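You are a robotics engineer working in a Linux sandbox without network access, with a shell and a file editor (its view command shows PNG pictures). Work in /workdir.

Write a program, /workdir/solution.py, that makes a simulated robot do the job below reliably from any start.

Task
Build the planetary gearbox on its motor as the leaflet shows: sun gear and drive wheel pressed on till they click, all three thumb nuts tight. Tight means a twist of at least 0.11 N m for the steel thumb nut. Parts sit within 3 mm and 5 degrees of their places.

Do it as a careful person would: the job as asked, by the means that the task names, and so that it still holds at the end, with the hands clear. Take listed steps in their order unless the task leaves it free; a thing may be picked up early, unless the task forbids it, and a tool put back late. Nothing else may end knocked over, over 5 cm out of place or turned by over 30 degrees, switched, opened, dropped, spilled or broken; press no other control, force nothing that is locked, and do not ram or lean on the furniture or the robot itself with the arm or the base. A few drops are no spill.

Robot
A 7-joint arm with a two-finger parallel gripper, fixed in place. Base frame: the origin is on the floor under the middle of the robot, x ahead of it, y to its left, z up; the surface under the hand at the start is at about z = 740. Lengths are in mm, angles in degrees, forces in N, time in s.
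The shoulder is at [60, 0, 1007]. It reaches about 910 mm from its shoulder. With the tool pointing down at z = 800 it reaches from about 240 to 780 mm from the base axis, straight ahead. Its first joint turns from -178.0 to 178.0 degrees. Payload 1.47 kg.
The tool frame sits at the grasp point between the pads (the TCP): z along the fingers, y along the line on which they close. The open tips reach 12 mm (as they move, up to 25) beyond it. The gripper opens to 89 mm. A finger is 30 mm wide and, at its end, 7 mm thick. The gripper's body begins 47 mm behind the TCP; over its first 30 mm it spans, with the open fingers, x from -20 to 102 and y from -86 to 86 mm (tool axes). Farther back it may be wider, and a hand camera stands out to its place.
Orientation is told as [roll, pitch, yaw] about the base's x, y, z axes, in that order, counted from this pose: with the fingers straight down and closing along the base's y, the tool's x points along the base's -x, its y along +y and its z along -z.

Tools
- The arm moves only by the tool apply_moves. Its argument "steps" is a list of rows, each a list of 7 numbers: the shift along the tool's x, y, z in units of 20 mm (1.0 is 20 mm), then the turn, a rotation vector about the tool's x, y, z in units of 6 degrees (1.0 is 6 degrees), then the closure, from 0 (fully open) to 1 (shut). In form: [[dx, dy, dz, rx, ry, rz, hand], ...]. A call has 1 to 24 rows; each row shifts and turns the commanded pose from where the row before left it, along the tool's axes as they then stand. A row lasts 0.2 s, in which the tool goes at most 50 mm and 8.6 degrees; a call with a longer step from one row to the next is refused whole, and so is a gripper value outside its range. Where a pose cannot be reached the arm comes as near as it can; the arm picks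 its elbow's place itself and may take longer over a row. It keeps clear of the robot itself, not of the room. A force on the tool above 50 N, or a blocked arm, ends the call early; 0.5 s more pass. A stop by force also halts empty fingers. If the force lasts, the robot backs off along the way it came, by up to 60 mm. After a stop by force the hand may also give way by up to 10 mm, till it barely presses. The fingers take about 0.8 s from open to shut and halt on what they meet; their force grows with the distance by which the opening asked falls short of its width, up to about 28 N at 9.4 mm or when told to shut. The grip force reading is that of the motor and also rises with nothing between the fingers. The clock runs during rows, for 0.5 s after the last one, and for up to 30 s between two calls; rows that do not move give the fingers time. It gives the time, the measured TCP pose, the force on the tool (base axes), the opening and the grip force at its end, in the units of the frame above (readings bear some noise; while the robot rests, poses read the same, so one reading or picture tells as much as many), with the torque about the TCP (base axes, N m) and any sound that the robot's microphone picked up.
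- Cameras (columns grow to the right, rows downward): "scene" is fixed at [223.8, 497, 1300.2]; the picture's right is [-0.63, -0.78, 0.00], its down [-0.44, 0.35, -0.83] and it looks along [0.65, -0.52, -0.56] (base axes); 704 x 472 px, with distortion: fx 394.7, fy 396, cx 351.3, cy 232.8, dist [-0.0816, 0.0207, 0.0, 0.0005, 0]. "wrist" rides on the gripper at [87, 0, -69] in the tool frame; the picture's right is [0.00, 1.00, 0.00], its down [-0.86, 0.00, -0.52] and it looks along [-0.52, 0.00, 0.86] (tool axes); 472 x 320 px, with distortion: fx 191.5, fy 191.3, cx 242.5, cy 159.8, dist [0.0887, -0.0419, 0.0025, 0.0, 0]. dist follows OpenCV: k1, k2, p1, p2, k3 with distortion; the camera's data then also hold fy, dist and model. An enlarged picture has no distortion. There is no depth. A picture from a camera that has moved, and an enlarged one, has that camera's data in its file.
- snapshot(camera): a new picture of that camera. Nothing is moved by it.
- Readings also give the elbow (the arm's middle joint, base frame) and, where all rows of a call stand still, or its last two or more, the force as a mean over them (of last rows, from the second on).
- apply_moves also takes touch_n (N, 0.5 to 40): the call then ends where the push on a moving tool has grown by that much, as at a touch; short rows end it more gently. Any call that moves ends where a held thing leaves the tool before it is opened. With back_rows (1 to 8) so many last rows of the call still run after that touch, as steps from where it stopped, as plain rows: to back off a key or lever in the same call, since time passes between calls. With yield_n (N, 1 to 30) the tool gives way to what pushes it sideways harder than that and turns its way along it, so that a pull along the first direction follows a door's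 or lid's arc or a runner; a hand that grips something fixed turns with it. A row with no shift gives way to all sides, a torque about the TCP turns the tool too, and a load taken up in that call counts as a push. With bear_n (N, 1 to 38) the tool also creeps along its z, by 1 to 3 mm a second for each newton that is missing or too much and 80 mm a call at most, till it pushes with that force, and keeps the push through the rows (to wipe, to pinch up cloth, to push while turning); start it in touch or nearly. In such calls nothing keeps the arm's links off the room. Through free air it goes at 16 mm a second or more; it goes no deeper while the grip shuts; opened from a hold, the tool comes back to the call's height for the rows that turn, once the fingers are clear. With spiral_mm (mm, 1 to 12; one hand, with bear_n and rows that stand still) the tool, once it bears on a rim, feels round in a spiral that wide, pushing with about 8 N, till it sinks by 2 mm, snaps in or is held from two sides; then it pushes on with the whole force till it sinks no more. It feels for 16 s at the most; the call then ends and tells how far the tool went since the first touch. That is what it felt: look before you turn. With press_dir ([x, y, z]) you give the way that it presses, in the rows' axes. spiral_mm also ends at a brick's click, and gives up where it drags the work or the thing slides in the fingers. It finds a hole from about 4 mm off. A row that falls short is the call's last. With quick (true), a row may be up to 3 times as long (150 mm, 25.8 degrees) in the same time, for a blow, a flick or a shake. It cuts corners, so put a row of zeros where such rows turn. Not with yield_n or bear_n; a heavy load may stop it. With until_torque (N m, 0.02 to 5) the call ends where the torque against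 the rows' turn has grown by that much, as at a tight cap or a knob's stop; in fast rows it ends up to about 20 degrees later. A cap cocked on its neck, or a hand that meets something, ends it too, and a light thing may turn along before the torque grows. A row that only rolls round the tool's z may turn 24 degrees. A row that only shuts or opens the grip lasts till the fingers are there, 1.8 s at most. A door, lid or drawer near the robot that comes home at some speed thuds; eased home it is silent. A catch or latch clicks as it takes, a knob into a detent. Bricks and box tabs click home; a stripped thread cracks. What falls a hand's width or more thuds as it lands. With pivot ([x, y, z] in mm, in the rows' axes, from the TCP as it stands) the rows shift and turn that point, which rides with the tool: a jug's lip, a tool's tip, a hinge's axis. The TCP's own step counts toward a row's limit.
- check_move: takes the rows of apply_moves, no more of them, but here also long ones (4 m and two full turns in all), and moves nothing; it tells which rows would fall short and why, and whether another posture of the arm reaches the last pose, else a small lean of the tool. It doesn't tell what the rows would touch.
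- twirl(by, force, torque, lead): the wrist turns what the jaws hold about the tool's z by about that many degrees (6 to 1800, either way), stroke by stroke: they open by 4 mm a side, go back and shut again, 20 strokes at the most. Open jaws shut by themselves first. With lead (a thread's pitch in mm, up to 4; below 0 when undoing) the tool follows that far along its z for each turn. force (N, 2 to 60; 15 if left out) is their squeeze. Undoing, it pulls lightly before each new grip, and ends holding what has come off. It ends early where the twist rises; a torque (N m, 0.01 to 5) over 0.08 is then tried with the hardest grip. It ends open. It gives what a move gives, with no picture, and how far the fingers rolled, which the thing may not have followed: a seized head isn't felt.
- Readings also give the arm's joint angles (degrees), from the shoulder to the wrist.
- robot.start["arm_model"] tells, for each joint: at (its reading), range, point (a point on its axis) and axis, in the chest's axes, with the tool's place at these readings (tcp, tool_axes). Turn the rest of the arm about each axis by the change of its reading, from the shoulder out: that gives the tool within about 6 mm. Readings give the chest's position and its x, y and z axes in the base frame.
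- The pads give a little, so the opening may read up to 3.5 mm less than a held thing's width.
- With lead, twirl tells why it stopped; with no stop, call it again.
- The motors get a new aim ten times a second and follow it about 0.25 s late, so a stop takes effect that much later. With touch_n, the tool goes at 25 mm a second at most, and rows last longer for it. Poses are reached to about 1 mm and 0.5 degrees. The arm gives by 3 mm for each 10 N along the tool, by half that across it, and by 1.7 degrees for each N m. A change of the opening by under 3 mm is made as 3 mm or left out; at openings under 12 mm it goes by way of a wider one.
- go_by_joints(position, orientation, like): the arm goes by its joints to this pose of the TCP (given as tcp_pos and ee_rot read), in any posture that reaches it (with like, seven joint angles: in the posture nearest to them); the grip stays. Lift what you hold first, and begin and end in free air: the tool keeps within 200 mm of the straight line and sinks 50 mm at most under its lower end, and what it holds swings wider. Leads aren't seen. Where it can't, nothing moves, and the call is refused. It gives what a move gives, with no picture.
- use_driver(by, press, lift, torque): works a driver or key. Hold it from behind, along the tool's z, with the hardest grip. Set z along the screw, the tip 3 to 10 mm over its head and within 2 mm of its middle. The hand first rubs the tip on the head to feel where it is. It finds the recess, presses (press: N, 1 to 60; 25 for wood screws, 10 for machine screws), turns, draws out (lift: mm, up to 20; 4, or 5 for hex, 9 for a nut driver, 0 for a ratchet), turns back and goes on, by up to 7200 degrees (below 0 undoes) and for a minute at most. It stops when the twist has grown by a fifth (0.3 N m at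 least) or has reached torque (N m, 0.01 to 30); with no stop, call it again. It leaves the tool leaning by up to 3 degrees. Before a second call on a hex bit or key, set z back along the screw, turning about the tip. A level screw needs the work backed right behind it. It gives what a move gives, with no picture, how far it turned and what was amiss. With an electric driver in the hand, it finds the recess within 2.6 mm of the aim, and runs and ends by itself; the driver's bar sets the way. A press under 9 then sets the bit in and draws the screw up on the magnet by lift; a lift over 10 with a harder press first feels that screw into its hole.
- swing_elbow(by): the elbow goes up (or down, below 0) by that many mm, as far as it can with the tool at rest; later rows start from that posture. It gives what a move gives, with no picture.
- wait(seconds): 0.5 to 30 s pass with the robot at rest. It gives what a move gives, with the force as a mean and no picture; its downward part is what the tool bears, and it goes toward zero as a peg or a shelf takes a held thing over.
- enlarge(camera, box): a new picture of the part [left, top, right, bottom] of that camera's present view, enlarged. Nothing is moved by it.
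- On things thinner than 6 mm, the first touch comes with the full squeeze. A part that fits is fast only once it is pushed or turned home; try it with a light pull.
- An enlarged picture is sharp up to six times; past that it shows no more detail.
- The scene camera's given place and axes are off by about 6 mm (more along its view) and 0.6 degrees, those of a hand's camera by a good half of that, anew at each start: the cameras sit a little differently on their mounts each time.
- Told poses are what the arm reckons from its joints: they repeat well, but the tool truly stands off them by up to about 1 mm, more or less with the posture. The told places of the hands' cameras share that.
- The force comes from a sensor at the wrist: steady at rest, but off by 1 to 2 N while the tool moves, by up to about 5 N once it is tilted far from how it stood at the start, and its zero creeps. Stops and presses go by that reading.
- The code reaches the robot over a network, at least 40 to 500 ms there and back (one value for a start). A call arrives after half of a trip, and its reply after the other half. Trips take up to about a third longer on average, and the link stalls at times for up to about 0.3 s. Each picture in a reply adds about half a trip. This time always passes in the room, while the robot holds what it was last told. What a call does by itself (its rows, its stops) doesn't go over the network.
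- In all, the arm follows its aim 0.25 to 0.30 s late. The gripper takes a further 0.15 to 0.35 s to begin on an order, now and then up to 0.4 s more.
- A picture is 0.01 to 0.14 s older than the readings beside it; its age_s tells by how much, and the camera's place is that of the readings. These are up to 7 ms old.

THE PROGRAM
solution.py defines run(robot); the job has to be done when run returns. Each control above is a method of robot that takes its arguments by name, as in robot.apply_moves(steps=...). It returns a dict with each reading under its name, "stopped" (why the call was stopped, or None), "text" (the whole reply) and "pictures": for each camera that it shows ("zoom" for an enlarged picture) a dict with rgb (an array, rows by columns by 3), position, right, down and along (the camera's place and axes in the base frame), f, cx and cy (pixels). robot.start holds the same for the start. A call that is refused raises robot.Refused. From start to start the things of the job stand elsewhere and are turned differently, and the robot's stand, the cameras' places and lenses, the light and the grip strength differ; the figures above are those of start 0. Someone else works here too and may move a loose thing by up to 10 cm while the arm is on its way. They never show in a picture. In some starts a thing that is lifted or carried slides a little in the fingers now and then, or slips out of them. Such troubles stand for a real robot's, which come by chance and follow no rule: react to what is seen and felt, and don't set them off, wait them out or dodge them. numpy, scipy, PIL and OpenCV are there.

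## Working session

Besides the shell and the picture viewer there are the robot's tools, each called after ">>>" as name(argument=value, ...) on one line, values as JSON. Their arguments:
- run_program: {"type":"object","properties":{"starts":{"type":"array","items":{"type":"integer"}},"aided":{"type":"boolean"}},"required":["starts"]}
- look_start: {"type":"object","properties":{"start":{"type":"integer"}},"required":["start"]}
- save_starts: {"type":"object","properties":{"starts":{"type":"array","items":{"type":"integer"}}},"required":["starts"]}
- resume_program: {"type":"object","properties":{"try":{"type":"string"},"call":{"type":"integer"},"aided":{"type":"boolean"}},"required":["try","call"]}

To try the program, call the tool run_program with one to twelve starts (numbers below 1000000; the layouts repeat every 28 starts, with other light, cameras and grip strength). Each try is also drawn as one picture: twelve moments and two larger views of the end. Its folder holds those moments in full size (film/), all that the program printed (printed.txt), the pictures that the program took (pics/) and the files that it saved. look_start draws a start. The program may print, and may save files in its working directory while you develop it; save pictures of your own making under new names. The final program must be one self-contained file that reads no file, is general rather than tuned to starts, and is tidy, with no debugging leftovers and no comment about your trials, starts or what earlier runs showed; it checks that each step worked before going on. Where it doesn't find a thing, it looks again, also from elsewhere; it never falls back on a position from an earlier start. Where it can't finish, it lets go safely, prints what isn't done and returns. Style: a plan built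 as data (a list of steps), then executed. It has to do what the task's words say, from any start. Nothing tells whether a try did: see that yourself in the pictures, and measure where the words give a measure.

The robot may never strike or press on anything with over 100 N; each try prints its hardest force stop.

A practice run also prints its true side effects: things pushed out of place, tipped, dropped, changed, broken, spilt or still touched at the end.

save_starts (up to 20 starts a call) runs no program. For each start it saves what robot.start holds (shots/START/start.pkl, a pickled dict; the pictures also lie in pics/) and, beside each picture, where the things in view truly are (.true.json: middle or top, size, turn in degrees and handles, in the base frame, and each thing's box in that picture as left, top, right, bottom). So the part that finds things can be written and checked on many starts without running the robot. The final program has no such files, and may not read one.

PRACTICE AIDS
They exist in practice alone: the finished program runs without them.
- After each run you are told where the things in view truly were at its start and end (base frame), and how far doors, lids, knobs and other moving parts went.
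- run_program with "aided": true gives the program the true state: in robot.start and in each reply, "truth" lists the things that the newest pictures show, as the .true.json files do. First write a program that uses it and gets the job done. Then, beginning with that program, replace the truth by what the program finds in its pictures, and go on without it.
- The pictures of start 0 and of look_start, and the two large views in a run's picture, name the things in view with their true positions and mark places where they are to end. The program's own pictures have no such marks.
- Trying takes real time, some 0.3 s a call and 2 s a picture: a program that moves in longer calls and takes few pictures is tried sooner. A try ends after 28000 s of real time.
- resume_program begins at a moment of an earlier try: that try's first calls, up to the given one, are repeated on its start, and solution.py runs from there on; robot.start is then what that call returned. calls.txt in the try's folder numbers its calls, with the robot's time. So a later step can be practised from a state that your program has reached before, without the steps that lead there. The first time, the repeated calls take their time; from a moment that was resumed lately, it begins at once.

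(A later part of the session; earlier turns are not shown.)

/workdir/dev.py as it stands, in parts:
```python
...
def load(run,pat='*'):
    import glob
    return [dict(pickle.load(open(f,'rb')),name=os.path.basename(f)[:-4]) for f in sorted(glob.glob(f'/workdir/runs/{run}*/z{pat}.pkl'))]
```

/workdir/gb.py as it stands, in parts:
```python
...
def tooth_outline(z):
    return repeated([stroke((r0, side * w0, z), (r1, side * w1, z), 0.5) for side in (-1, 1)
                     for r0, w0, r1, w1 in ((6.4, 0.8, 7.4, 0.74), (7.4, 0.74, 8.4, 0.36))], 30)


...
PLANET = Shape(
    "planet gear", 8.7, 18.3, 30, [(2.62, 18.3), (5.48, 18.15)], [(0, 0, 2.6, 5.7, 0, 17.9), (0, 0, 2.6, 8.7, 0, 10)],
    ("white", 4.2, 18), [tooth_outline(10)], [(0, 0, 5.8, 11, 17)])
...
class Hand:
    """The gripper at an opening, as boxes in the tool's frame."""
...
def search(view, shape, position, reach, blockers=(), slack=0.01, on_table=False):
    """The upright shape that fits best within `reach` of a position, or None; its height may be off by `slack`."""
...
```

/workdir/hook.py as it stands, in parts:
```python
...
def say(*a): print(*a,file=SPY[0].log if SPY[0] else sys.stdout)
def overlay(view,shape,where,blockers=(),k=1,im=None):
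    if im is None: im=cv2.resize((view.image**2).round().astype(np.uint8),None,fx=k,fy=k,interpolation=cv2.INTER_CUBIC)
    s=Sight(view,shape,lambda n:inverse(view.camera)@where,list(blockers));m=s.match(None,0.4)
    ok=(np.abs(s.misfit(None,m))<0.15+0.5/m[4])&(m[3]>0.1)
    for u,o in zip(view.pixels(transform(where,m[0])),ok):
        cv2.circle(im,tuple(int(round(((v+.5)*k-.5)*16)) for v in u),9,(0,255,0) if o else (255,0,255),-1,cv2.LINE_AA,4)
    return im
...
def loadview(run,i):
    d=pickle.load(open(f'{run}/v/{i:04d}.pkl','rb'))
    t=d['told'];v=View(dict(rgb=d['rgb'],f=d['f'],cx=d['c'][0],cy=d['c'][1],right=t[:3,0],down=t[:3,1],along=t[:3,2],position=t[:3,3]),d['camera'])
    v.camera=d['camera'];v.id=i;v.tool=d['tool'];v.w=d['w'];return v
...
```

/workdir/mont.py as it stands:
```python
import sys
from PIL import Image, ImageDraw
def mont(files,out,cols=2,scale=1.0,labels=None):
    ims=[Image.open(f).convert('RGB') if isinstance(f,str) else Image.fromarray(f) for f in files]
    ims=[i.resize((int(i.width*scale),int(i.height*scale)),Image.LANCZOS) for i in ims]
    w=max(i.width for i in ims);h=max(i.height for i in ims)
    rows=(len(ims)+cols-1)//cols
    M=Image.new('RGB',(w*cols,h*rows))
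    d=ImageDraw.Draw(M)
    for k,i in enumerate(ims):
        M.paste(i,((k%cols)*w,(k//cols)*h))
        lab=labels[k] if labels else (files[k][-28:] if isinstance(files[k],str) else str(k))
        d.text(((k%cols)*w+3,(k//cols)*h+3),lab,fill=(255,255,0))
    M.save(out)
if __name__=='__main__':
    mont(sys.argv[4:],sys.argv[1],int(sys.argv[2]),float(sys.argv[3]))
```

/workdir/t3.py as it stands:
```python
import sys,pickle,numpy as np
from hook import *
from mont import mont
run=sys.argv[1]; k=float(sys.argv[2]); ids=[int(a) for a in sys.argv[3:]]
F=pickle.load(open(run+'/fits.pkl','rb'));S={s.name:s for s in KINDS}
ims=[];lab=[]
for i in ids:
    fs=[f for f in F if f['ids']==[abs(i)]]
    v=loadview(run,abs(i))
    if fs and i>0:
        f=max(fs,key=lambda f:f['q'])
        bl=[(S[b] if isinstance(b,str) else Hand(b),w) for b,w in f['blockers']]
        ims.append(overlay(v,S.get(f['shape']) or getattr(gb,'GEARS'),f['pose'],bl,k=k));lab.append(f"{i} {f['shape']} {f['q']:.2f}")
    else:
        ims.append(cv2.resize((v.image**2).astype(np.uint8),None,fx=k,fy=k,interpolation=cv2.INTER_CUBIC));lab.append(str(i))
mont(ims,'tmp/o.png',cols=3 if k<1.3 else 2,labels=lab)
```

>>> run_program(starts=[153,154,155,156,157,158,159,160,161,162,163,164], aided=true)

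```text
start 153: the program ran to its end; ended at 769 s after 410 calls; force stops 0; side effects: none; picture: runs/016_start153/film.png
truly, at the start (base frame, mm): planet carrier middle [710.0, 188.0, 754.0], turned -152.0 degrees; planet gear middle [634.0, 325.0, 749.0], turned -127.0 degrees; planet gear middle [509.0, 141.0, 749.0], turned 81.0 degrees; planet gear middle [560.0, 145.0, 749.0], turned 142.0 degrees; ring gear middle [549.0, -58.0, 754.0], turned -144.0 degrees; output carrier middle [511.0, -191.0, 758.0], turned -147.0 degrees; gearbox cover middle [735.0, -84.0, 747.0], turned 169.0 degrees; output bearing middle [603.0, -212.0, 743.0], turned 6.0 degrees; sun gear middle [802.0, 188.0, 745.0], turned -110.0 degrees; steel thumb nut middle [597.0, 52.0, 748.0], turned 60.0 degrees; steel thumb nut middle [570.0, 192.0, 748.0], turned 71.0 degrees; steel thumb nut middle [736.0, 32.0, 748.0], turned -153.0 degrees; filament drive wheel middle [662.0, -21.0, 749.0], turned 108.0 degrees
truly, at the end (base frame, mm): ring gear middle [654.0, 100.0, 802.0], turned -90.0 degrees; gearbox cover middle [654.0, 101.0, 824.0], turned -90.0 degrees; output bearing middle [647.0, 100.0, 829.0], turned 96.0 degrees; steel thumb nut middle [629.0, 131.0, 830.0], turned -33.0 degrees; steel thumb nut middle [682.0, 100.0, 830.0], turned 113.0 degrees; steel thumb nut middle [629.0, 69.0, 830.0], turned -82.0 degrees; filament drive wheel middle [647.0, 100.0, 842.0], turned -118.0 degrees; leaflet middle [947.0, 86.0, 873.0], turned -94.0 degrees
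done

start 154: the program ran to its end; ended at 304 s after 249 calls; force stops 0; side effects: none; picture: runs/016_start154/film.png
truly, at the start (base frame, mm): planet carrier middle [526.0, 194.0, 754.0], turned -106.0 degrees; planet gear middle [768.0, 137.0, 749.0], turned 178.0 degrees; planet gear middle [423.0, 319.0, 749.0], turned -98.0 degrees; planet gear middle [400.0, 208.0, 749.0], turned 52.0 degrees; ring gear middle [623.0, 227.0, 754.0], turned -12.0 degrees; output carrier middle [532.0, -186.0, 758.0], turned -144.0 degrees; gearbox cover middle [483.0, 6.0, 747.0], turned -66.0 degrees; output bearing middle [679.0, 115.0, 743.0], turned 85.0 degrees; sun gear middle [518.0, 110.0, 745.0], turned 12.0 degrees; steel thumb nut middle [632.0, 316.0, 748.0], turned 146.0 degrees; steel thumb nut middle [711.0, 215.0, 748.0], turned 136.0 degrees; steel thumb nut middle [497.0, 323.0, 748.0], turned -67.0 degrees; filament drive wheel middle [685.0, -27.0, 749.0], turned -11.0 degrees
truly, at the end (base frame, mm): planet carrier middle [597.0, 100.0, 802.0], turned -89.0 degrees; planet gear middle [768.0, 137.0, 749.0], turned 178.0 degrees; planet gear middle [589.0, 113.0, 801.0], turned -13.0 degrees; planet gear middle [423.0, 238.0, 749.0], turned 47.0 degrees; ring gear middle [623.0, 227.0, 754.0], turned -12.0 degrees; output carrier middle [532.0, -186.0, 758.0], turned -144.0 degrees; gearbox cover middle [483.0, 6.0, 747.0], turned -66.0 degrees; output bearing middle [679.0, 115.0, 743.0], turned 85.0 degrees; sun gear middle [597.0, 100.0, 797.0], turned -120.0 degrees; steel thumb nut middle [632.0, 316.0, 748.0], turned 146.0 degrees; steel thumb nut middle [711.0, 215.0, 748.0], turned 136.0 degrees; steel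 thumb nut middle [497.0, 323.0, 748.0], turned -67.0 degrees; filament drive wheel middle [685.0, -27.0, 749.0], turned -11.0 degrees
TROUBLE Trouble('the planet gear could not be taken')

start 155: the program ran to its end; ended at 377 s after 292 calls; force stops 0; side effects: none; picture: runs/016_start155/film.png
truly, at the start (base frame, mm): planet carrier middle [339.0, -370.0, 754.0], turned 99.0 degrees; planet gear middle [234.0, -553.0, 749.0], turned -166.0 degrees; planet gear middle [112.0, -470.0, 749.0], turned 70.0 degrees; planet gear middle [244.0, -434.0, 749.0], turned -46.0 degrees; ring gear middle [144.0, -387.0, 754.0], turned -16.0 degrees; output carrier middle [29.0, -460.0, 758.0], turned 23.0 degrees; gearbox cover middle [21.0, -587.0, 747.0], turned -111.0 degrees; output bearing middle [-44.0, -499.0, 743.0], turned -93.0 degrees; sun gear middle [441.0, -670.0, 745.0], turned -92.0 degrees; steel thumb nut middle [432.0, -514.0, 748.0], turned 122.0 degrees; steel thumb nut middle [226.0, -626.0, 748.0], turned 32.0 degrees; steel thumb nut middle [69.0, -727.0, 748.0], turned -146.0 degrees; filament drive wheel middle [22.0, -381.0, 749.0], turned -119.0 degrees
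truly, at the end (base frame, mm): planet carrier middle [150.0, -547.0, 802.0], turned 59.0 degrees; planet gear middle [331.0, -534.0, 749.0], turned -161.0 degrees; planet gear middle [270.0, -326.0, 749.0], turned 130.0 degrees; planet gear middle [164.0, -539.0, 801.0], turned 47.0 degrees; ring gear middle [144.0, -387.0, 754.0], turned -16.0 degrees; output carrier middle [29.0, -460.0, 758.0], turned 23.0 degrees; gearbox cover middle [21.0, -587.0, 747.0], turned -111.0 degrees; output bearing middle [-44.0, -499.0, 743.0], turned -93.0 degrees; sun gear middle [150.0, -547.0, 797.0], turned -120.0 degrees; steel thumb nut middle [432.0, -514.0, 748.0], turned 122.0 degrees; steel thumb nut middle [226.0, -626.0, 748.0], turned 32.0 degrees; steel thumb nut middle [69.0, -727.0, 748.0], turned -146.0 degrees; filament drive wheel middle [22.0, -381.0, 749.0], turned -119.0 degrees; leaflet middle [137.0, -863.0, 873.0], turned -178.0 degrees
DROP planet gear 200
TROUBLE Trouble('the planet gear could not be taken')

start 156: the program ran to its end; ended at 345 s after 246 calls; force stops 0; side effects: none; picture: runs/016_start156/film.png
truly, at the start (base frame, mm): planet carrier middle [571.0, 232.0, 754.0], turned 125.0 degrees; planet gear middle [669.0, 37.0, 749.0], turned -38.0 degrees; planet gear middle [692.0, 79.0, 749.0], turned -21.0 degrees; planet gear middle [561.0, 292.0, 749.0], turned 154.0 degrees; ring gear middle [581.0, -126.0, 754.0], turned -108.0 degrees; output carrier middle [699.0, -331.0, 758.0], turned -44.0 degrees; gearbox cover middle [502.0, -3.0, 747.0], turned -136.0 degrees; output bearing middle [834.0, -218.0, 743.0], turned 102.0 degrees; sun gear middle [673.0, 257.0, 745.0], turned 77.0 degrees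; steel thumb nut middle [501.0, 117.0, 748.0], turned -118.0 degrees; steel thumb nut middle [667.0, 121.0, 748.0], turned -100.0 degrees; steel thumb nut middle [686.0, -181.0, 748.0], turned 170.0 degrees; filament drive wheel middle [539.0, -230.0, 749.0], turned 82.0 degrees
truly, at the end (base frame, mm): planet carrier middle [597.0, 0.0, 802.0], turned 148.0 degrees; planet gear middle [590.0, 14.0, 801.0], turned 76.0 degrees; planet gear middle [605.0, 191.0, 749.0], turned -52.0 degrees; planet gear middle [561.0, 292.0, 749.0], turned 154.0 degrees; ring gear middle [581.0, -126.0, 754.0], turned -108.0 degrees; output carrier middle [699.0, -331.0, 758.0], turned -44.0 degrees; gearbox cover middle [502.0, -3.0, 747.0], turned -136.0 degrees; output bearing middle [834.0, -218.0, 743.0], turned 102.0 degrees; sun gear middle [597.0, 0.0, 797.0], turned 30.0 degrees; steel thumb nut middle [501.0, 117.0, 748.0], turned -118.0 degrees; steel thumb nut middle [667.0, 121.0, 748.0], turned -100.0 degrees; steel thumb nut middle [686.0, -181.0, 748.0], turned 170.0 degrees; filament drive wheel middle [539.0, -230.0, 749.0], turned 82.0 degrees; leaflet middle [904.0, 103.0, 873.0], turned -93.0 degrees
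TROUBLE Trouble('the planet gear could not be taken')

start 157: the program ran to its end; ended at 869 s after 450 calls; force stops 0; side effects: none; picture: runs/016_start157/film.png
truly, at the start (base frame, mm): planet carrier middle [684.0, 271.0, 754.0], turned 153.0 degrees; planet gear middle [733.0, 117.0, 749.0], turned -129.0 degrees; planet gear middle [556.0, 315.0, 749.0], turned 163.0 degrees; planet gear middle [517.0, 190.0, 749.0], turned -50.0 degrees; ring gear middle [404.0, -32.0, 754.0], turned 97.0 degrees; output carrier middle [794.0, -164.0, 758.0], turned 68.0 degrees; gearbox cover middle [690.0, -78.0, 747.0], turned 179.0 degrees; output bearing middle [670.0, 193.0, 743.0], turned -132.0 degrees; sun gear middle [708.0, 328.0, 745.0], turned -27.0 degrees; steel thumb nut middle [680.0, -11.0, 748.0], turned 138.0 degrees; steel thumb nut middle [817.0, 313.0, 748.0], turned 64.0 degrees; steel thumb nut middle [623.0, 230.0, 748.0], turned 172.0 degrees; filament drive wheel middle [518.0, -45.0, 749.0], turned -99.0 degrees
truly, at the end (base frame, mm): ring gear middle [644.0, 94.0, 802.0], turned 150.0 degrees; gearbox cover middle [654.0, 100.0, 824.0], turned -90.0 degrees; output bearing middle [647.0, 100.0, 829.0], turned -73.0 degrees; steel thumb nut middle [629.0, 69.0, 830.0], turned -89.0 degrees; steel thumb nut middle [682.0, 100.0, 830.0], turned 175.0 degrees; steel thumb nut middle [629.0, 131.0, 830.0], turned -84.0 degrees; filament drive wheel middle [647.0, 100.0, 842.0], turned 35.0 degrees
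done

start 158: the program ran to its end; ended at 891 s after 459 calls; force stops 0; side effects: none; picture: runs/016_start158/film.png
truly, at the start (base frame, mm): planet carrier middle [565.0, 30.0, 754.0], turned 95.0 degrees; planet gear middle [646.0, 304.0, 749.0], turned 109.0 degrees; planet gear middle [525.0, -52.0, 749.0], turned 175.0 degrees; planet gear middle [542.0, 127.0, 749.0], turned -70.0 degrees; ring gear middle [732.0, -233.0, 754.0], turned 14.0 degrees; output carrier middle [606.0, -239.0, 758.0], turned -66.0 degrees; gearbox cover middle [593.0, -354.0, 747.0], turned -168.0 degrees; output bearing middle [591.0, -121.0, 743.0], turned -56.0 degrees; sun gear middle [570.0, -36.0, 745.0], turned -89.0 degrees; steel thumb nut middle [744.0, -105.0, 748.0], turned 60.0 degrees; steel thumb nut middle [738.0, 89.0, 748.0], turned 54.0 degrees; steel thumb nut middle [805.0, 16.0, 748.0], turned 179.0 degrees; filament drive wheel middle [756.0, -62.0, 749.0], turned 120.0 degrees
truly, at the end (base frame, mm): ring gear middle [643.0, -44.0, 802.0], turned 30.0 degrees; gearbox cover middle [654.0, -49.0, 824.0], turned -90.0 degrees; output bearing middle [647.0, -50.0, 829.0], turned 140.0 degrees; steel thumb nut middle [629.0, -81.0, 830.0], turned -137.0 degrees; steel thumb nut middle [683.0, -50.0, 830.0], turned 78.0 degrees; steel thumb nut middle [629.0, -19.0, 830.0], turned -57.0 degrees; filament drive wheel middle [647.0, -50.0, 842.0], turned -70.0 degrees; leaflet middle [949.0, 24.0, 873.0], turned -86.0 degrees
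DROP ring gear 132
done

start 159: the program ran to its end; ended at 1089 s after 839 calls; force stops 0; side effects: none; picture: runs/016_start159/film.png
truly, at the start (base frame, mm): planet carrier middle [683.0, 215.0, 754.0], turned -150.0 degrees; planet gear middle [663.0, -62.0, 749.0], turned 26.0 degrees; planet gear middle [637.0, -19.0, 749.0], turned -120.0 degrees; planet gear middle [777.0, 315.0, 749.0], turned -138.0 degrees; ring gear middle [519.0, 46.0, 754.0], turned 115.0 degrees; output carrier middle [746.0, -142.0, 758.0], turned 35.0 degrees; gearbox cover middle [780.0, 27.0, 747.0], turned -162.0 degrees; output bearing middle [518.0, -149.0, 743.0], turned -43.0 degrees; sun gear middle [621.0, 374.0, 745.0], turned 62.0 degrees; steel thumb nut middle [719.0, 297.0, 748.0], turned 100.0 degrees; steel thumb nut middle [600.0, -78.0, 748.0], turned -91.0 degrees; steel thumb nut middle [770.0, 200.0, 748.0], turned 165.0 degrees; filament drive wheel middle [599.0, -152.0, 749.0], turned -37.0 degrees
truly, at the end (base frame, mm): ring gear middle [643.0, 94.0, 802.0], turned 150.0 degrees; gearbox cover middle [654.0, 100.0, 824.0], turned -90.0 degrees; output bearing middle [647.0, 100.0, 829.0], turned 87.0 degrees; steel thumb nut middle [629.0, 69.0, 830.0], turned -174.0 degrees; steel thumb nut middle [629.0, 131.0, 830.0], turned 44.0 degrees; steel thumb nut middle [784.0, 177.0, 748.0], turned -94.0 degrees; filament drive wheel middle [599.0, -152.0, 749.0], turned -37.0 degrees
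DROP output carrier 116
DROP gearbox cover 182
DROP output bearing 269
DROP steel thumb nut 157
TROUBLE Trouble('no steel thumb nut was found')

start 160: the program ran to its end; ended at 263 s after 174 calls; force stops 0; side effects: none; picture: runs/016_start160/film.png
truly, at the start (base frame, mm): planet carrier middle [740.0, 42.0, 754.0], turned -29.0 degrees; planet gear middle [789.0, -27.0, 749.0], turned -93.0 degrees; planet gear middle [858.0, 68.0, 749.0], turned -6.0 degrees; planet gear middle [624.0, -150.0, 749.0], turned -177.0 degrees; ring gear middle [807.0, -344.0, 754.0], turned -54.0 degrees; output carrier middle [675.0, -328.0, 758.0], turned 29.0 degrees; gearbox cover middle [519.0, -262.0, 747.0], turned 131.0 degrees; output bearing middle [722.0, -163.0, 743.0], turned -82.0 degrees; steel thumb nut middle [673.0, 133.0, 748.0], turned -122.0 degrees; steel thumb nut middle [771.0, 101.0, 748.0], turned -30.0 degrees; steel thumb nut middle [521.0, 2.0, 748.0], turned -132.0 degrees; filament drive wheel middle [663.0, -154.0, 749.0], turned 118.0 degrees; motor strap middle [657.0, -505.0, 744.0], turned -95.0 degrees; lift motor middle [642.0, -585.0, 770.0], turned -84.0 degrees; shaft coupler middle [742.0, -485.0, 752.0], turned 90.0 degrees
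truly, at the end (base frame, mm): planet carrier middle [697.0, -49.0, 802.0], turned -84.0 degrees; planet gear middle [712.0, -48.0, 801.0], turned -88.0 degrees; planet gear middle [688.0, -37.0, 801.0], turned -65.0 degrees; planet gear middle [691.0, -63.0, 801.0], turned -121.0 degrees; ring gear middle [807.0, -344.0, 754.0], turned -54.0 degrees; output carrier middle [675.0, -328.0, 758.0], turned 29.0 degrees; gearbox cover middle [519.0, -262.0, 747.0], turned 131.0 degrees; output bearing middle [722.0, -163.0, 743.0], turned -82.0 degrees; sun gear middle [697.0, -50.0, 797.0], turned 27.0 degrees; steel thumb nut middle [673.0, 133.0, 748.0], turned -122.0 degrees; steel thumb nut middle [771.0, 101.0, 748.0], turned -30.0 degrees; steel thumb nut middle [521.0, 2.0, 748.0], turned -132.0 degrees; filament drive wheel middle [663.0, -154.0, 749.0], turned 118.0 degrees; leaflet middle [1007.0, -82.0, 873.0], turned -92.0 degrees; shaft coupler middle [742.0, -485.0, 752.0], turned 90.0 degrees
TROUBLE Trouble('the planet gear is not home')

start 161: the program ran to its end; ended at 399 s after 253 calls; force stops 0; side effects: none; picture: runs/016_start161/film.png
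truly, at the start (base frame, mm): planet carrier middle [426.0, 116.0, 754.0], turned 12.0 degrees; planet gear middle [502.0, 360.0, 749.0], turned 87.0 degrees; planet gear middle [461.0, 249.0, 749.0], turned -164.0 degrees; planet gear middle [511.0, 290.0, 749.0], turned 39.0 degrees; ring gear middle [509.0, -252.0, 754.0], turned -80.0 degrees; output carrier middle [741.0, 88.0, 758.0], turned 23.0 degrees; gearbox cover middle [620.0, -106.0, 747.0], turned -2.0 degrees; output bearing middle [481.0, -36.0, 743.0], turned -50.0 degrees; sun gear middle [503.0, 52.0, 745.0], turned -174.0 degrees; steel thumb nut middle [761.0, -144.0, 748.0], turned -174.0 degrees; steel thumb nut middle [586.0, 238.0, 748.0], turned -38.0 degrees; steel thumb nut middle [572.0, -37.0, 748.0], turned -169.0 degrees; filament drive wheel middle [701.0, -228.0, 749.0], turned 11.0 degrees
truly, at the end (base frame, mm): planet carrier middle [597.0, 50.0, 802.0], turned 28.0 degrees; planet gear middle [502.0, 360.0, 749.0], turned 87.0 degrees; planet gear middle [590.0, 64.0, 801.0], turned -76.0 degrees; planet gear middle [490.0, 270.0, 749.0], turned 43.0 degrees; ring gear middle [509.0, -252.0, 754.0], turned -80.0 degrees; output carrier middle [741.0, 88.0, 758.0], turned 23.0 degrees; gearbox cover middle [620.0, -106.0, 747.0], turned -2.0 degrees; output bearing middle [481.0, -36.0, 743.0], turned -50.0 degrees; steel thumb nut middle [761.0, -144.0, 748.0], turned -174.0 degrees; steel thumb nut middle [586.0, 238.0, 748.0], turned -38.0 degrees; steel thumb nut middle [572.0, -37.0, 748.0], turned -169.0 degrees; filament drive wheel middle [701.0, -228.0, 749.0], turned 11.0 degrees; leaflet middle [899.0, 65.0, 873.0], turned -90.0 degrees
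TROUBLE Trouble('the planet gear could not be taken')

start 162: the program ran to its end; ended at 235 s after 172 calls; force stops 0; side effects: none; picture: runs/016_start162/film.png
truly, at the start (base frame, mm): planet carrier middle [661.0, -342.0, 754.0], turned 54.0 degrees; planet gear middle [460.0, -294.0, 749.0], turned -160.0 degrees; planet gear middle [551.0, -310.0, 749.0], turned -164.0 degrees; planet gear middle [407.0, -404.0, 749.0], turned -132.0 degrees; ring gear middle [355.0, -301.0, 754.0], turned -31.0 degrees; output carrier middle [300.0, -448.0, 758.0], turned -109.0 degrees; gearbox cover middle [494.0, -617.0, 747.0], turned -119.0 degrees; output bearing middle [330.0, -576.0, 743.0], turned -109.0 degrees; steel thumb nut middle [589.0, -362.0, 748.0], turned -167.0 degrees; steel thumb nut middle [526.0, -343.0, 748.0], turned -123.0 degrees; filament drive wheel middle [616.0, -530.0, 749.0], turned -97.0 degrees
truly, at the end (base frame, mm): planet carrier middle [493.0, -422.0, 802.0], turned -9.0 degrees; planet gear middle [495.0, -407.0, 801.0], turned 155.0 degrees; planet gear middle [504.0, -432.0, 801.0], turned -173.0 degrees; planet gear middle [407.0, -404.0, 749.0], turned -132.0 degrees; ring gear middle [355.0, -301.0, 754.0], turned -31.0 degrees; output carrier middle [300.0, -448.0, 758.0], turned -109.0 degrees; gearbox cover middle [494.0, -617.0, 747.0], turned -119.0 degrees; output bearing middle [330.0, -576.0, 743.0], turned -109.0 degrees; sun gear middle [493.0, -422.0, 797.0], turned 139.0 degrees; steel thumb nut middle [589.0, -362.0, 748.0], turned -167.0 degrees; steel thumb nut middle [526.0, -343.0, 748.0], turned -123.0 degrees; filament drive wheel middle [616.0, -530.0, 749.0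], turned -97.0 degrees; leaflet middle [677.0, -678.0, 873.0], turned -134.0 degrees
TROUBLE Trouble('the planet gear is not home')

start 163: the program ran to its end; ended at 1326 s after 1478 calls; force stops 0; side effects: none; picture: runs/016_start163/film.png
truly, at the start (base frame, mm): planet carrier middle [600.0, 267.0, 754.0], turned -32.0 degrees; planet gear middle [755.0, 62.0, 749.0], turned 139.0 degrees; planet gear middle [547.0, 149.0, 749.0], turned -36.0 degrees; planet gear middle [649.0, -30.0, 749.0], turned 66.0 degrees; ring gear middle [535.0, 22.0, 754.0], turned -107.0 degrees; output carrier middle [715.0, -271.0, 758.0], turned 149.0 degrees; gearbox cover middle [736.0, -104.0, 747.0], turned -36.0 degrees; output bearing middle [591.0, -181.0, 743.0], turned 66.0 degrees; sun gear middle [654.0, 272.0, 745.0], turned -86.0 degrees; steel thumb nut middle [744.0, 197.0, 748.0], turned -31.0 degrees; steel thumb nut middle [614.0, 145.0, 748.0], turned -32.0 degrees; steel thumb nut middle [728.0, 324.0, 748.0], turned 173.0 degrees; filament drive wheel middle [541.0, -66.0, 749.0], turned 68.0 degrees; motor strap middle [607.0, -405.0, 744.0], turned -95.0 degrees; lift motor middle [592.0, -485.0, 770.0], turned -84.0 degrees
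truly, at the end (base frame, mm): ring gear middle [654.0, 50.0, 802.0], turned -90.0 degrees; output carrier middle [647.0, 51.0, 828.0], turned 146.0 degrees; gearbox cover middle [644.0, 44.0, 824.0], turned 150.0 degrees; output bearing middle [647.0, 51.0, 829.0], turned -55.0 degrees; steel thumb nut middle [661.0, 156.0, 748.0], turned -135.0 degrees; steel thumb nut middle [682.0, 50.0, 830.0], turned -171.0 degrees; steel thumb nut middle [629.0, 19.0, 830.0], turned 3.0 degrees; filament drive wheel middle [541.0, -66.0, 749.0], turned 68.0 degrees; leaflet middle [941.0, 12.0, 873.0], turned -90.0 degrees
DROP planet gear 107
DROP ring gear 124
DROP steel thumb nut 112
TROUBLE Trouble('the steel thumb nut lies where the hand cannot take it')

start 164: the program ran to its end; ended at 348 s after 225 calls; force stops 0; side effects: none; picture: runs/016_start164/film.png
truly, at the start (base frame, mm): planet carrier middle [623.0, 199.0, 754.0], turned -42.0 degrees; planet gear middle [622.0, 273.0, 749.0], turned 133.0 degrees; planet gear middle [571.0, 325.0, 749.0], turned 49.0 degrees; planet gear middle [500.0, 208.0, 749.0], turned -92.0 degrees; ring gear middle [562.0, -167.0, 754.0], turned -29.0 degrees; output carrier middle [484.0, 45.0, 758.0], turned 88.0 degrees; gearbox cover middle [583.0, -34.0, 747.0], turned 11.0 degrees; output bearing middle [491.0, 104.0, 743.0], turned 112.0 degrees; sun gear middle [719.0, 346.0, 745.0], turned 58.0 degrees; steel thumb nut middle [438.0, -44.0, 748.0], turned 160.0 degrees; steel thumb nut middle [407.0, 274.0, 748.0], turned -136.0 degrees; steel thumb nut middle [696.0, 284.0, 748.0], turned 171.0 degrees; filament drive wheel middle [694.0, 3.0, 749.0], turned -54.0 degrees
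truly, at the end (base frame, mm): ring gear middle [593.0, 106.0, 803.0], turned 30.0 degrees; output carrier middle [597.0, 100.0, 828.0], turned 31.0 degrees; gearbox cover middle [594.0, 94.0, 824.0], turned 150.0 degrees; output bearing middle [597.0, 100.0, 833.0], turned -7.0 degrees; steel thumb nut middle [438.0, -44.0, 748.0], turned 160.0 degrees; steel thumb nut middle [407.0, 274.0, 748.0], turned -136.0 degrees; steel thumb nut middle [696.0, 284.0, 748.0], turned 171.0 degrees; filament drive wheel middle [694.0, 3.0, 749.0], turned -54.0 degrees; leaflet middle [854.0, 101.0, 873.0], turned -90.0 degrees
TROUBLE Trouble('the output bearing is not home')
```

```bash
cd /workdir; grep -h "^OPEN" runs/016_*/log.txt | sed -E 's/^OPEN ([a-z ]+) \[.* q ([0-9.]+) free.*/\1 \2/' | awk '{q=$NF; $NF=""; a[$0]=a[$0]" "q} END{for(k in a) print k,":",a[k]}' | cut -c1-330; echo; for s in 160 162; do grep -B2 Traceback runs/016_start$s/log.txt | grep fit; grep "^GAP" runs/016_start$s/log.txt | tr '\n' ';'; done; grep -B1 "^OPEN planet gear" runs/016_start154/log.txt | grep fit | head -4
```

```text
drive wheel  :  0.95 0.91 0.96 0.97
gearbox cover  :  0.77 0.71 0.77 0.62 0.66 0.76 0.70
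planet gear  :  0.63 0.69 0.71 0.68 0.62 0.60 0.59 0.66 0.70 0.57 0.65 0.58 0.62 0.58 0.63 0.62 0.63 0.65 0.65 0.65 0.59 0.64 0.68 0.66 0.66 0.67 0.66 0.68 0.68 0.67 0.68 0.67 0.68 0.66 0.72 0.66 0.66 0.63 0.68 0.67 0.69 0.68 0.59 0.61 0.68 0.60 0.62 0.59 0.66 0.70 0.67 0.74 0.70 0.60 0.62 0.63 0.60 0.60 0.67 0.64 0.65 0.62 0.63
planet carrier  :  0.85 0.95 0.87 0.85 0.93 0.84 0.81 0.91 0.97 0.97 0.97 0.89 0.99
output carrier  :  0.95 0.83 0.88 0.96 0.83 0.93 0.93 0.90 0.95 0.73
output bearing  :  1.00 1.00 0.96 1.00 1.00 1.00 1.00
ring gear  :  0.84 0.87 0.74 0.69 0.73 0.81 0.82 0.80 0.79
steel thumb nut  :  0.92 0.87 0.94 0.84 0.80 0.78 0.87 0.87 0.85 0.93 0.84 0.91 0.81 0.87 0.92 0.88 0.86 0.72 0.77 0.84
sun gear  :  0.91 0.94 0.90 0.89 0.98 0.97 0.90 0.98 0.92 0.98 0.97 0.97 0.99 0.90 0.96 0.97 0.88 0.93

   fit planet gear v[172] [690.22 -63.23 792.34] yaw 71.8 lean 0.0 q 0.47 d[0.60 -0.56 -0.58] -1.1
GAP planet carrier 0.06;GAP sun gear 1.34;GAP planet gear -0.40;GAP planet gear 8.28;GAP planet gear 21.66;   fit planet gear v[170] [496.11 -408.45 795.38] yaw -25.1 lean 0.0 q 0.78 d[-1.00 -0.06 1.56] 3.8
GAP planet carrier 2.90;GAP sun gear 1.14;GAP planet gear -0.02;GAP planet gear 7.86;   fit planet gear v[129] [423.50 318.85 740.42] yaw 21.7 lean 0.0 q 0.68 d[0.32 0.05 -0.00] 0.0
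   fit planet gear v[146] [400.38 208.14 740.42] yaw 22.0 lean 0.0 q 0.62 d[-0.01 0.33 -0.00] 0.0
   fit planet gear v[157] [422.92 237.14 740.42] yaw 18.8 lean 0.0 q 0.60 d[0.26 -0.12 -0.00] -0.3
   fit planet gear v[167] [423.22 238.01 740.42] yaw 18.1 lean 0.0 q 0.59 d[0.11 -0.23 -0.00] -0.2
```

```bash
cd /workdir; sed -n '/STEP 3/,/Traceback/p' runs/016_start154/log.txt | grep -v "true" | head -22 | cut -c1-170; grep -h "^GRIP planet gear" -B3 runs/016_start15[3-6]/log.txt | grep mv2 | grep -o "w[0-9.]* g[0-9.]*" | tr '\n' ' '
```

```text
STEP 3 planet gear
#142 t152 mv21  P[399.4 208.2 822.5] R[-0.1 0.1 -148.0] F[-0.1 0.1 0.2] T[-0.01 -0.02 0.00] w21.1 g0.0 J3 22  
   search planet gear v[143] [400.39 207.81 740.42] yaw 21.9 lean 0.0 q 0.74
#144 t155 mv11 {'touch_n': 4} P[400.8 207.5 777.3] R[-0.1 0.1 -148.0] F[-0.1 0.1 0.0] T[-0.01 -0.03 0.00] w21.1 g0.0 J3 20  
#145 t156 mv1 {'touch_n': 4} P[400.7 207.5 776.2] R[-0.1 0.1 -148.0] F[-0.2 -0.1 0.1] T[0.02 -0.04 0.00] w21.1 g0.1 J3 20  
   fit planet gear v[146] [400.38 208.14 740.42] yaw 22.0 lean 0.0 q 0.62 d[-0.01 0.33 -0.00] 0.0
OPEN planet gear [0.09 -0.52 35.77] d [0.25 -0.15 -0.00] q 0.62 free [-3.29 0.12 4.06] lean 1.3 q 0.70
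#147 t157 mv2  P[400.8 207.5 776.2] R[-0.1 0.1 -148.0] F[-0.2 -0.2 0.2] T[0.03 -0.04 0.00] w10.9 g25.6 J3 20  
   fit planet gear v[148] [401.22 207.97 740.42] yaw 22.7 lean 0.0 q 0.69 d[0.84 0.16 -0.00] 0.8
GRIP planet gear [0.70 0.08 35.87] d [0.95 0.50 0.09] q 0.69 free [-2.21 -0.03 1.83] lean 1.5 q 0.75
#149 t161 mv14  P[422.6 237.0 786.6] R[-0.1 0.1 -150.8] F[-0.3 -0.1 0.1] T[0.00 -0.05 0.01] w10.9 g25.5 J3 20  
#150 t164 mv10 {'touch_n': 3} P[423.1 237.2 776.3] R[0.0 0.1 -150.8] F[0.1 -0.2 0.4] T[0.01 0.01 0.00] w10.9 g25.6 J3 20 STOP row 10: touch 
#151 t165 mv2  P[423.1 237.2 776.2] R[0.0 0.1 -150.8] F[0.1 -0.1 0.2] T[0.01 0.01 0.00] w21.8 g0.1 J3 20  
#152 t167 mv5  P[422.3 236.6 821.3] R[-0.1 0.2 -150.8] F[0.0 -0.2 0.0] T[0.02 0.00 0.00] w21.8 g0.1 J3 21  
#153 t168 mv2  P[423.6 236.8 821.2] R[-0.2 -0.4 -145.1] F[-0.1 0.2 -0.1] T[-0.03 -0.02 0.00] w21.8 g0.1 J3 22  
   search planet gear v[154] [422.66 237.26 740.42] yaw 19.1 lean 0.0 q 0.72
#155 t171 mv11 {'touch_n': 4} P[423.2 237.9 777.3] R[0.0 0.1 -145.7] F[-0.2 0.0 -0.3] T[0.00 -0.03 0.00] w21.8 g0.0 J3 20  
#156 t172 mv1 {'touch_n': 4} P[423.1 237.8 777.3] R[0.0 0.0 -145.7] F[-0.1 0.1 -0.4] T[-0.02 -0.01 0.00] w21.8 g0.0 J3 20  
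   fit planet gear v[157] [422.92 237.14 740.42] yaw 18.8 lean 0.0 q 0.60 d[0.26 -0.12 -0.00] -0.3
OPEN planet gear [-0.61 0.48 36.95] d [0.05 0.28 0.08] q 0.60 free [-2.61 0.11 3.38] lean 1.3 q 0.65
#158 t173 mv2  P[422.9 238.0 776.4] R[0.1 0.5 -145.7] F[0.1 0.2 -0.1] T[-0.04 0.00 0.00] w10.9 g25.7 J3 20  
   fit planet gear v[159] [423.02 237.53 740.42] yaw 20.9 lean 0.0 q 0.63 d[0.36 0.27 -0.00] 1.8
w10.6 g27.1 w10.6 g27.3 w10.6 g26.8 w10.9 g26.0 w10.9 g25.6 w10.9 g25.7 w10.9 g26.3 w10.9 g26.0 w10.9 g25.8 w10.9 g25.7 w10.9 g25.3 w10.9 g26.0 w10.9 g25.6 w10.9 g25.8 w10.8 g25.0 w10.8 g24.5 w10.8 g25.0 w10.8 g24.7 w10.8 g25.4 w10.8 g25.3 w10.8 g25.3 w10.8 g24.8 w10.8 g24.6 w10.8 g24.9 w10.8 g24.9 w10.8 g25.0 w10.8 g25.1 w10.8 g23.8 w10.8 g24.7 w10.8 g23.9 w10.8 g23.9 w10.8 g23.6 w10.8 g23.6 w10.8 g23.8 w10.8 g23.8 w10.8 g23.6 w10.8 g24.1 w10.8 g23.8 
```

```bash
cd /workdir; for r in runs/016_*; do echo -n "${r: -3}: "; sed -n '/STEP 0/,/STEP 7/p' $r/log.txt | grep -E "fit planet carrier" | awk '$7+0>780{print $9}' | tr '\n' ' '; echo -n " sun "; sed -n '/STEP 1/,/STEP 2/p' $r/log.txt | grep "fit sun" | tail -1 | awk '{print $9}'; done; grep -h -A4 "^DROP" runs/016_*/log.txt | grep -E "^DROP|TRUTH wrist" | cut -c1-230; grep -h "left the tool" runs/016_*/log.txt | cut -c1-150 | sed -E 's/F\[.*J3/ /'
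```

```text
153: -0.1 -0.1 4.4 4.4 3.7 4.1  sun -26.4
154: 119.8 120.0 120.2  sun -120.0
155: 29.8 29.7 31.0  sun -0.4
156: 119.9 120.0 120.0  sun -29.4
157: 0.4 0.4 0.5 0.8 0.0 0.0  sun -28.8
158: 0.0 0.1 0.4 -0.5 0.7 0.5  sun 149.7
159: 0.3 -0.5 -0.6 -0.1 1.4 1.3  sun 89.5
160: 0.1 0.1 -2.0 -3.2 -2.1  sun 59.0
161: 120.0 119.4 117.8  sun -59.8
162: -45.2 -43.8 -44.1 -43.9  sun -10.1
163: 0.5 -0.7 -1.6 -2.7 -3.9 -4.0  sun -29.8
164: 0.0 -0.1 -0.3 -0.7 0.7 0.5  sun 1.3
DROP planet gear [280.9 -395.2 785.6] from motor 200
TRUTH wrist [('planet gear', [234.0, -553.0, 749.0], -166.0, 0), ('planet gear', [270.0, -326.0, 749.0], 130.0, 0), ('planet gear', [164.0, -539.0, 801.0], 47.0, 0)]
DROP ring gear [643.6 82.7 784.2] from motor 132
TRUTH wrist [('ring gear', [616.0, 107.0, 755.0], 35.0, 0)]
DROP output carrier [680.8 -10.8 784.9] from motor 116
TRUTH wrist [('output carrier', [686.0, -50.0, 758.0], 33.0, 0)]
DROP gearbox cover [702.0 -73.2 784.3] from motor 182
TRUTH wrist [('gearbox cover', [688.0, -79.0, 747.0], -176.0, 0)]
DROP output bearing [526.4 -140.5 783.8] from motor 269
TRUTH wrist [('output bearing', [517.0, -149.0, 743.0], -44.0, 0)]
DROP steel thumb nut [747.4 221.7 783.7] from motor 157
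TRUTH wrist [('steel thumb nut', [719.0, 297.0, 748.0], 100.0, 0), ('steel thumb nut', [629.0, 131.0, 830.0], 44.0, 0), ('steel thumb nut', [784.0, 177.0, 748.0], -94.0, 180)]
DROP planet gear [648.8 157.0 783.7] from motor 107
TRUTH wrist [('planet gear', [650.0, 182.0, 749.0], 117.0, 0), ('planet gear', [547.0, 149.0, 749.0], -36.0, 0), ('planet gear', [662.0, 50.0, 801.0], 73.0, 0)]
DROP ring gear [526.0 23.2 784.4] from motor 124
TRUTH wrist [('ring gear', [512.0, 19.0, 755.0], -96.0, 0)]
DROP steel thumb nut [654.0 161.4 784.4] from motor 112
TRUTH wrist [('steel thumb nut', [661.0, 156.0, 748.0], -135.0, 70), ('steel thumb nut', [614.0, 145.0, 748.0], -32.0, 0), ('steel thumb nut', [728.0, 324.0, 748.0], 173.0, 0)]
#182 t206 mv12  P[280.5 -394.7 822.6] R[-0.3 -0.1 121.5]   13 STOP row 5: the held thing left the tool 
#168 t265 mv19  P[653.2 84.8 822.5] R[0.3 0.1 -168.0]   5 STOP row 7: the held thing left the tool 
#285 t376 mv24  P[680.7 -10.7 833.0] R[0.1 -0.1 176.4]   1 STOP row 11: the held thing left the tool 
#321 t424 mv19  P[708.0 -73.5 817.1] R[-0.2 11.8 175.6]   1 STOP row 14: the held thing left the tool 
#358 t478 mv24  P[526.5 -140.3 810.3] R[0.3 0.0 165.7]   0 STOP row 4: the held thing left the tool 
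#456 t678 mv22  P[750.4 222.7 820.3] R[-0.1 20.0 -163.0]   4 STOP row 5: the held thing left the tool
#145 t160 mv24  P[648.8 156.9 820.3] R[-0.1 0.1 -170.3]   7 STOP row 9: the held thing left the tool 
#195 t228 mv24  P[526.4 31.8 822.0] R[-0.3 0.0 -89.8]   13 STOP row 5: the held thing left the tool 
#307 t422 mv24  P[654.1 161.5 819.8] R[-0.2 -0.4 91.0]   -21 STOP row 23: the held thing left the to
```

```bash
cd /workdir; for s in 153 163 164; do grep -B1 -A1 "^GAP ring" runs/016_start$s/log.txt | cut -c1-180; done; for r in runs/016_*; do echo -n "${r: -3}: "; grep "^GAP" $r/log.txt | awk '{printf "%s:%s ", substr($2,1,3) substr($3,1,1), $NF}'; echo; done; grep -h "^HELD" runs/016_*/log.txt | awk '{for(i=1;i<=NF;i++) if($i=="d"){x=substr($(i+1),2)+0;y=$(i+2)+0; if(x*x+y*y>0.3) print}}' | cut -c1-150
```

```text
#167 t269 mv10 {'touch_n': 5} P[656.6 99.9 826.2] R[-0.1 -0.3 179.9] F[-0.3 0.1 0.4] T[-0.04 -0.01 0.00] w54.0 g26.8 J3 -6 STOP row 10: touch 
GAP ring gear -0.04
#168 t271 mv2  P[656.7 99.9 826.2] R[-0.1 -0.4 179.9] F[0.0 0.1 0.1] T[-0.03 0.05 0.00] w59.3 g0.0 J3 -6  
#220 t260 mv9 {'touch_n': 5} P[657.3 50.4 830.4] R[-0.1 0.0 179.7] F[2.2 -0.6 0.9] T[-0.12 -0.12 0.06] w54.1 g27.9 J3 12 STOP row 9: touch 
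GAP ring gear 3.81
#221 t277 mv6 {'bear_n': 8, 'spiral_mm': 2.5} P[658.6 50.1 827.4] R[-0.6 -0.2 179.5] F[0.8 1.5 7.1] T[-0.05 0.12 -0.42] w54.5 g27.8 J3 12  {'the tool went since the first touch': [
#169 t255 mv10 {'touch_n': 5} P[605.2 100.3 825.1] R[-0.2 -0.1 -179.6] F[-0.6 -0.3 0.1] T[0.06 -0.05 0.00] w54.0 g27.5 J3 11 STOP row 10: touch 
GAP ring gear 0.29
#170 t256 mv2  P[605.1 100.3 825.0] R[-0.2 -0.1 -179.6] F[-0.3 -0.2 -0.2] T[0.04 -0.03 0.01] w59.2 g0.0 J3 11  
153: plac:0.04 sung:8.63 plag:-0.28 plag:-0.28 plag:-0.46 ring:-0.04 outc:-0.43 geac:0.64 outb:3.37 stet:6.38 stet:6.22 stet:6.39 driw:1.12 
154: plac:0.36 sung:1.34 plag:-0.41 
155: plac:0.38 sung:1.34 plag:-1.19 
156: plac:0.05 sung:8.81 plag:-0.62 
157: plac:0.26 sung:1.36 plag:-0.32 plag:-0.18 plag:-0.10 ring:0.27 outc:0.16 geac:12.70 outb:4.01 stet:6.57 stet:6.70 stet:6.86 driw:1.26 
158: plac:0.36 sung:8.63 plag:-0.09 plag:-0.11 plag:-0.24 ring:0.71 outc:-0.20 geac:0.65 outb:3.28 stet:6.42 stet:6.58 stet:6.77 driw:1.43 
159: plac:0.48 sung:1.49 plag:-0.27 plag:-0.31 plag:-0.38 ring:0.24 outc:-0.27 geac:0.30 outb:3.82 stet:6.47 stet:6.75 
160: plac:0.06 sung:1.34 plag:-0.40 plag:8.28 plag:21.66 
161: plac:0.31 sung:1.46 plag:-0.06 
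162: plac:2.90 sung:1.14 plag:-0.02 plag:7.86 
163: plac:-0.15 sung:1.11 plag:-0.05 plag:-0.10 plag:1.05 ring:3.81 outc:0.72 geac:1.16 outb:3.54 stet:6.07 stet:6.47 
164: plac:-0.12 sung:0.46 plag:-0.49 plag:-0.83 plag:-0.66 ring:0.29 outc:-0.56 geac:-0.08 outb:3.25 
HELD planet gear [-0.04 0.17 36.53] d [0.58 0.49 0.00] q 0.78 free [-2.19 -0.00 1.62] lean 1.5 q 0.87
HELD planet gear [0.28 0.45 36.09] d [0.37 0.68 -0.00] q 0.66 free [-1.94 -0.37 2.06] lean 1.5 q 0.72
HELD planet gear [0.60 -0.12 36.60] d [0.48 0.43 0.00] q 0.75 free [-2.25 0.08 1.72] lean 1.9 q 0.82
HELD planet gear [1.51 0.14 36.76] d [0.75 0.41 0.00] q 0.63 free [-2.23 0.02 1.71] lean 1.6 q 0.71
HELD planet gear [-0.06 0.09 37.18] d [0.61 0.42 0.00] q 0.82 free [-1.99 0.05 1.49] lean 1.5 q 0.90
HELD planet gear [0.72 0.04 36.98] d [0.51 0.53 0.00] q 0.71 free [-2.14 -0.02 1.64] lean 1.8 q 0.80
HELD planet gear [-0.62 0.02 36.25] d [-0.93 -0.03 0.00] q 0.66 free [-1.16 0.01 2.18] lean 2.5 q 0.71
HELD planet gear [-0.01 0.00 36.38] d [0.80 0.29 0.01] q 0.72 free [-2.23 0.08 1.63] lean 1.5 q 0.84
HELD planet gear [0.70 -0.01 36.64] d [0.61 0.45 -0.00] q 0.74 free [-2.59 -0.03 2.16] lean 1.9 q 0.83
HELD planet gear [1.05 -0.08 36.50] d [0.87 -0.07 0.00] q 0.74 free [-1.40 -0.02 1.06] lean 1.2 q 0.75
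HELD planet gear [0.15 0.01 36.12] d [0.44 0.38 -0.00] q 0.65 free [-2.98 -0.09 2.31] lean 2.1 q 0.77
HELD planet gear [1.07 0.09 35.87] d [0.83 0.25 0.00] q 0.66 free [-0.98 0.00 0.75] lean 0.9 q 0.70
HELD output carrier [1.28 0.20 48.16] d [0.79 0.04 0.00] q 0.75 free [-0.48 -0.03 0.95] lean 1.1 q 0.89
```

```bash
cd /workdir; grep "fit planet gear" runs/016_start160/log.txt | cut -c1-110 | tail -8; python3 - <<'E'
import subprocess,re
L=[l for l in open('/workdir/runs/016_start160/log.txt') if 'fit planet gear' in l]
ids=[re.search(r'v\[(\d+)\]',l).group(1) for l in L[-4:]]
subprocess.run(['python3','t3.py','runs/016_start160','1.6',ids[0],ids[2],'-'+ids[2],ids[3]])
E
```

```text
   fit planet gear v[143] [519.09 -127.42 740.62] yaw 0.3 lean 0.0 q 0.74 d[0.23 0.36 -0.00] -0.2
   fit planet gear v[145] [518.97 -127.25 740.62] yaw -0.1 lean 0.0 q 0.65 d[0.11 0.53 -0.00] -0.5
   fit planet gear v[148] [687.91 -36.60 841.21] yaw -43.4 lean 0.0 q 0.63 d[-0.22 -0.20 0.00] 1.4
   fit planet gear v[156] [689.81 -36.69 793.01] yaw -50.5 lean 0.0 q 0.84 d[-0.37 -0.23 0.08] -2.3
   fit planet gear v[160] [623.52 -150.20 740.62] yaw 3.3 lean 0.0 q 0.70 d[0.57 0.04 -0.00] -0.4
   fit planet gear v[162] [623.44 -150.98 740.62] yaw 10.4 lean 0.0 q 0.40 d[0.49 -0.74 -0.00] 6.7
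   fit planet gear v[164] [688.57 -63.51 841.45] yaw 78.5 lean 0.9 q 0.51 d[0.06 -0.01 -0.00] 3.3
   fit planet gear v[172] [690.22 -63.23 792.34] yaw 71.8 lean 0.0 q 0.47 d[0.60 -0.56 -0.58] -1.1
```

View /workdir/tmp/o.png

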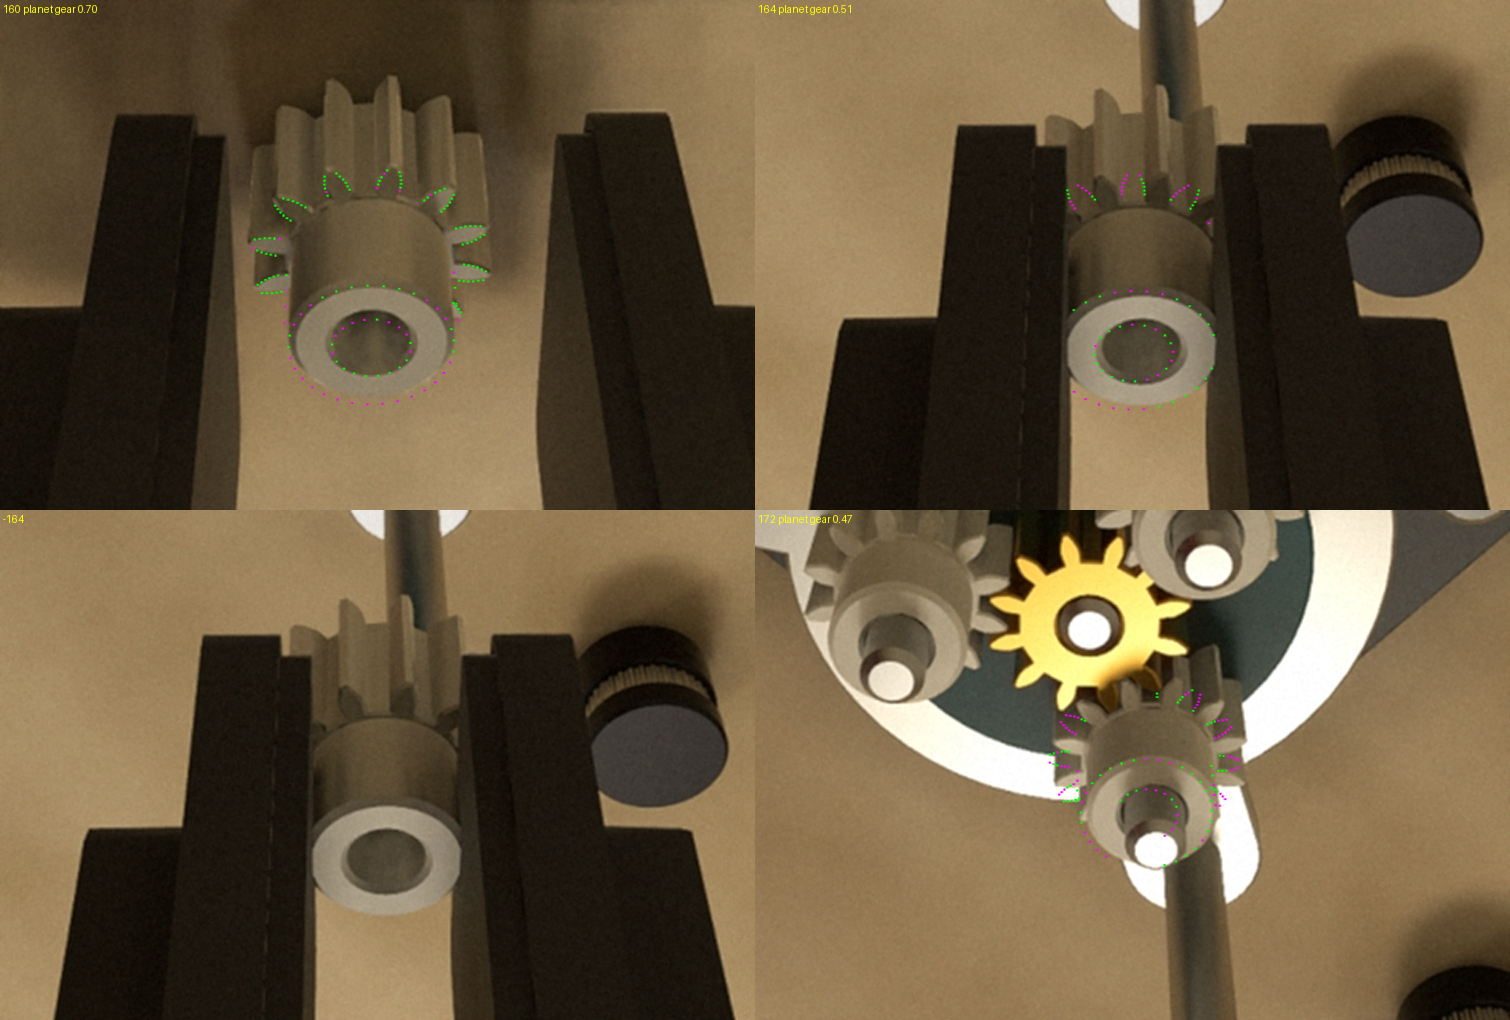

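```bash
cd /workdir; cat > m3.py <<'E'
import glob,re,pickle,sys
from hook import *
import dataclasses
data=[]
for run in sorted(glob.glob('runs/016_*'))[::1]:
    F=pickle.load(open(run+'/fits.pkl','rb'))
    fs=[f for f in F if f['shape']=='planet gear' and f['pose'][2,3]<745 and len(f['blockers'])==1 and f['q']>0.55]
    for f in fs[:6]:
        data.append((loadview(run,f['ids'][0]),f['pose'],[(Hand(b),w) for b,w in f['blockers']]))
print(len(data))
def score(rims,zt=10,solid=17.9,k=1):
    sh=dataclasses.replace(PLANET,rims=rims,outlines=[tooth_outline(zt)])
    return np.mean([RAW['fit'](v,sh,p,b,(2,2,0.02),widths=(0.7,0.4,0.3)).quality for v,p,b in data[::k]])
RAW['fit']=gb.fit
print('now',score(PLANET.rims,k=2))
for z in (17.4,17.7,18.0,18.3):
    print(z,[ '%.3f'%score([(r1,z),(r2,z)],k=2) for r1,r2 in ((2.65,5.2),(2.9,5.2),(2.9,5.35),(2.75,5.35),(3.05,5.35))])
E
timeout 550 python3 m3.py
```

```text
72
now 0.69842076
17.4 ['0.851', '0.852', '0.852', '0.852', '0.852']
17.7 ['0.796', '0.783', '0.742', '0.762', '0.723']
18.0 ['0.779', '0.837', '0.767', '0.745', '0.753']
18.3 ['0.779', '0.815', '0.761', '0.751', '0.749']
```

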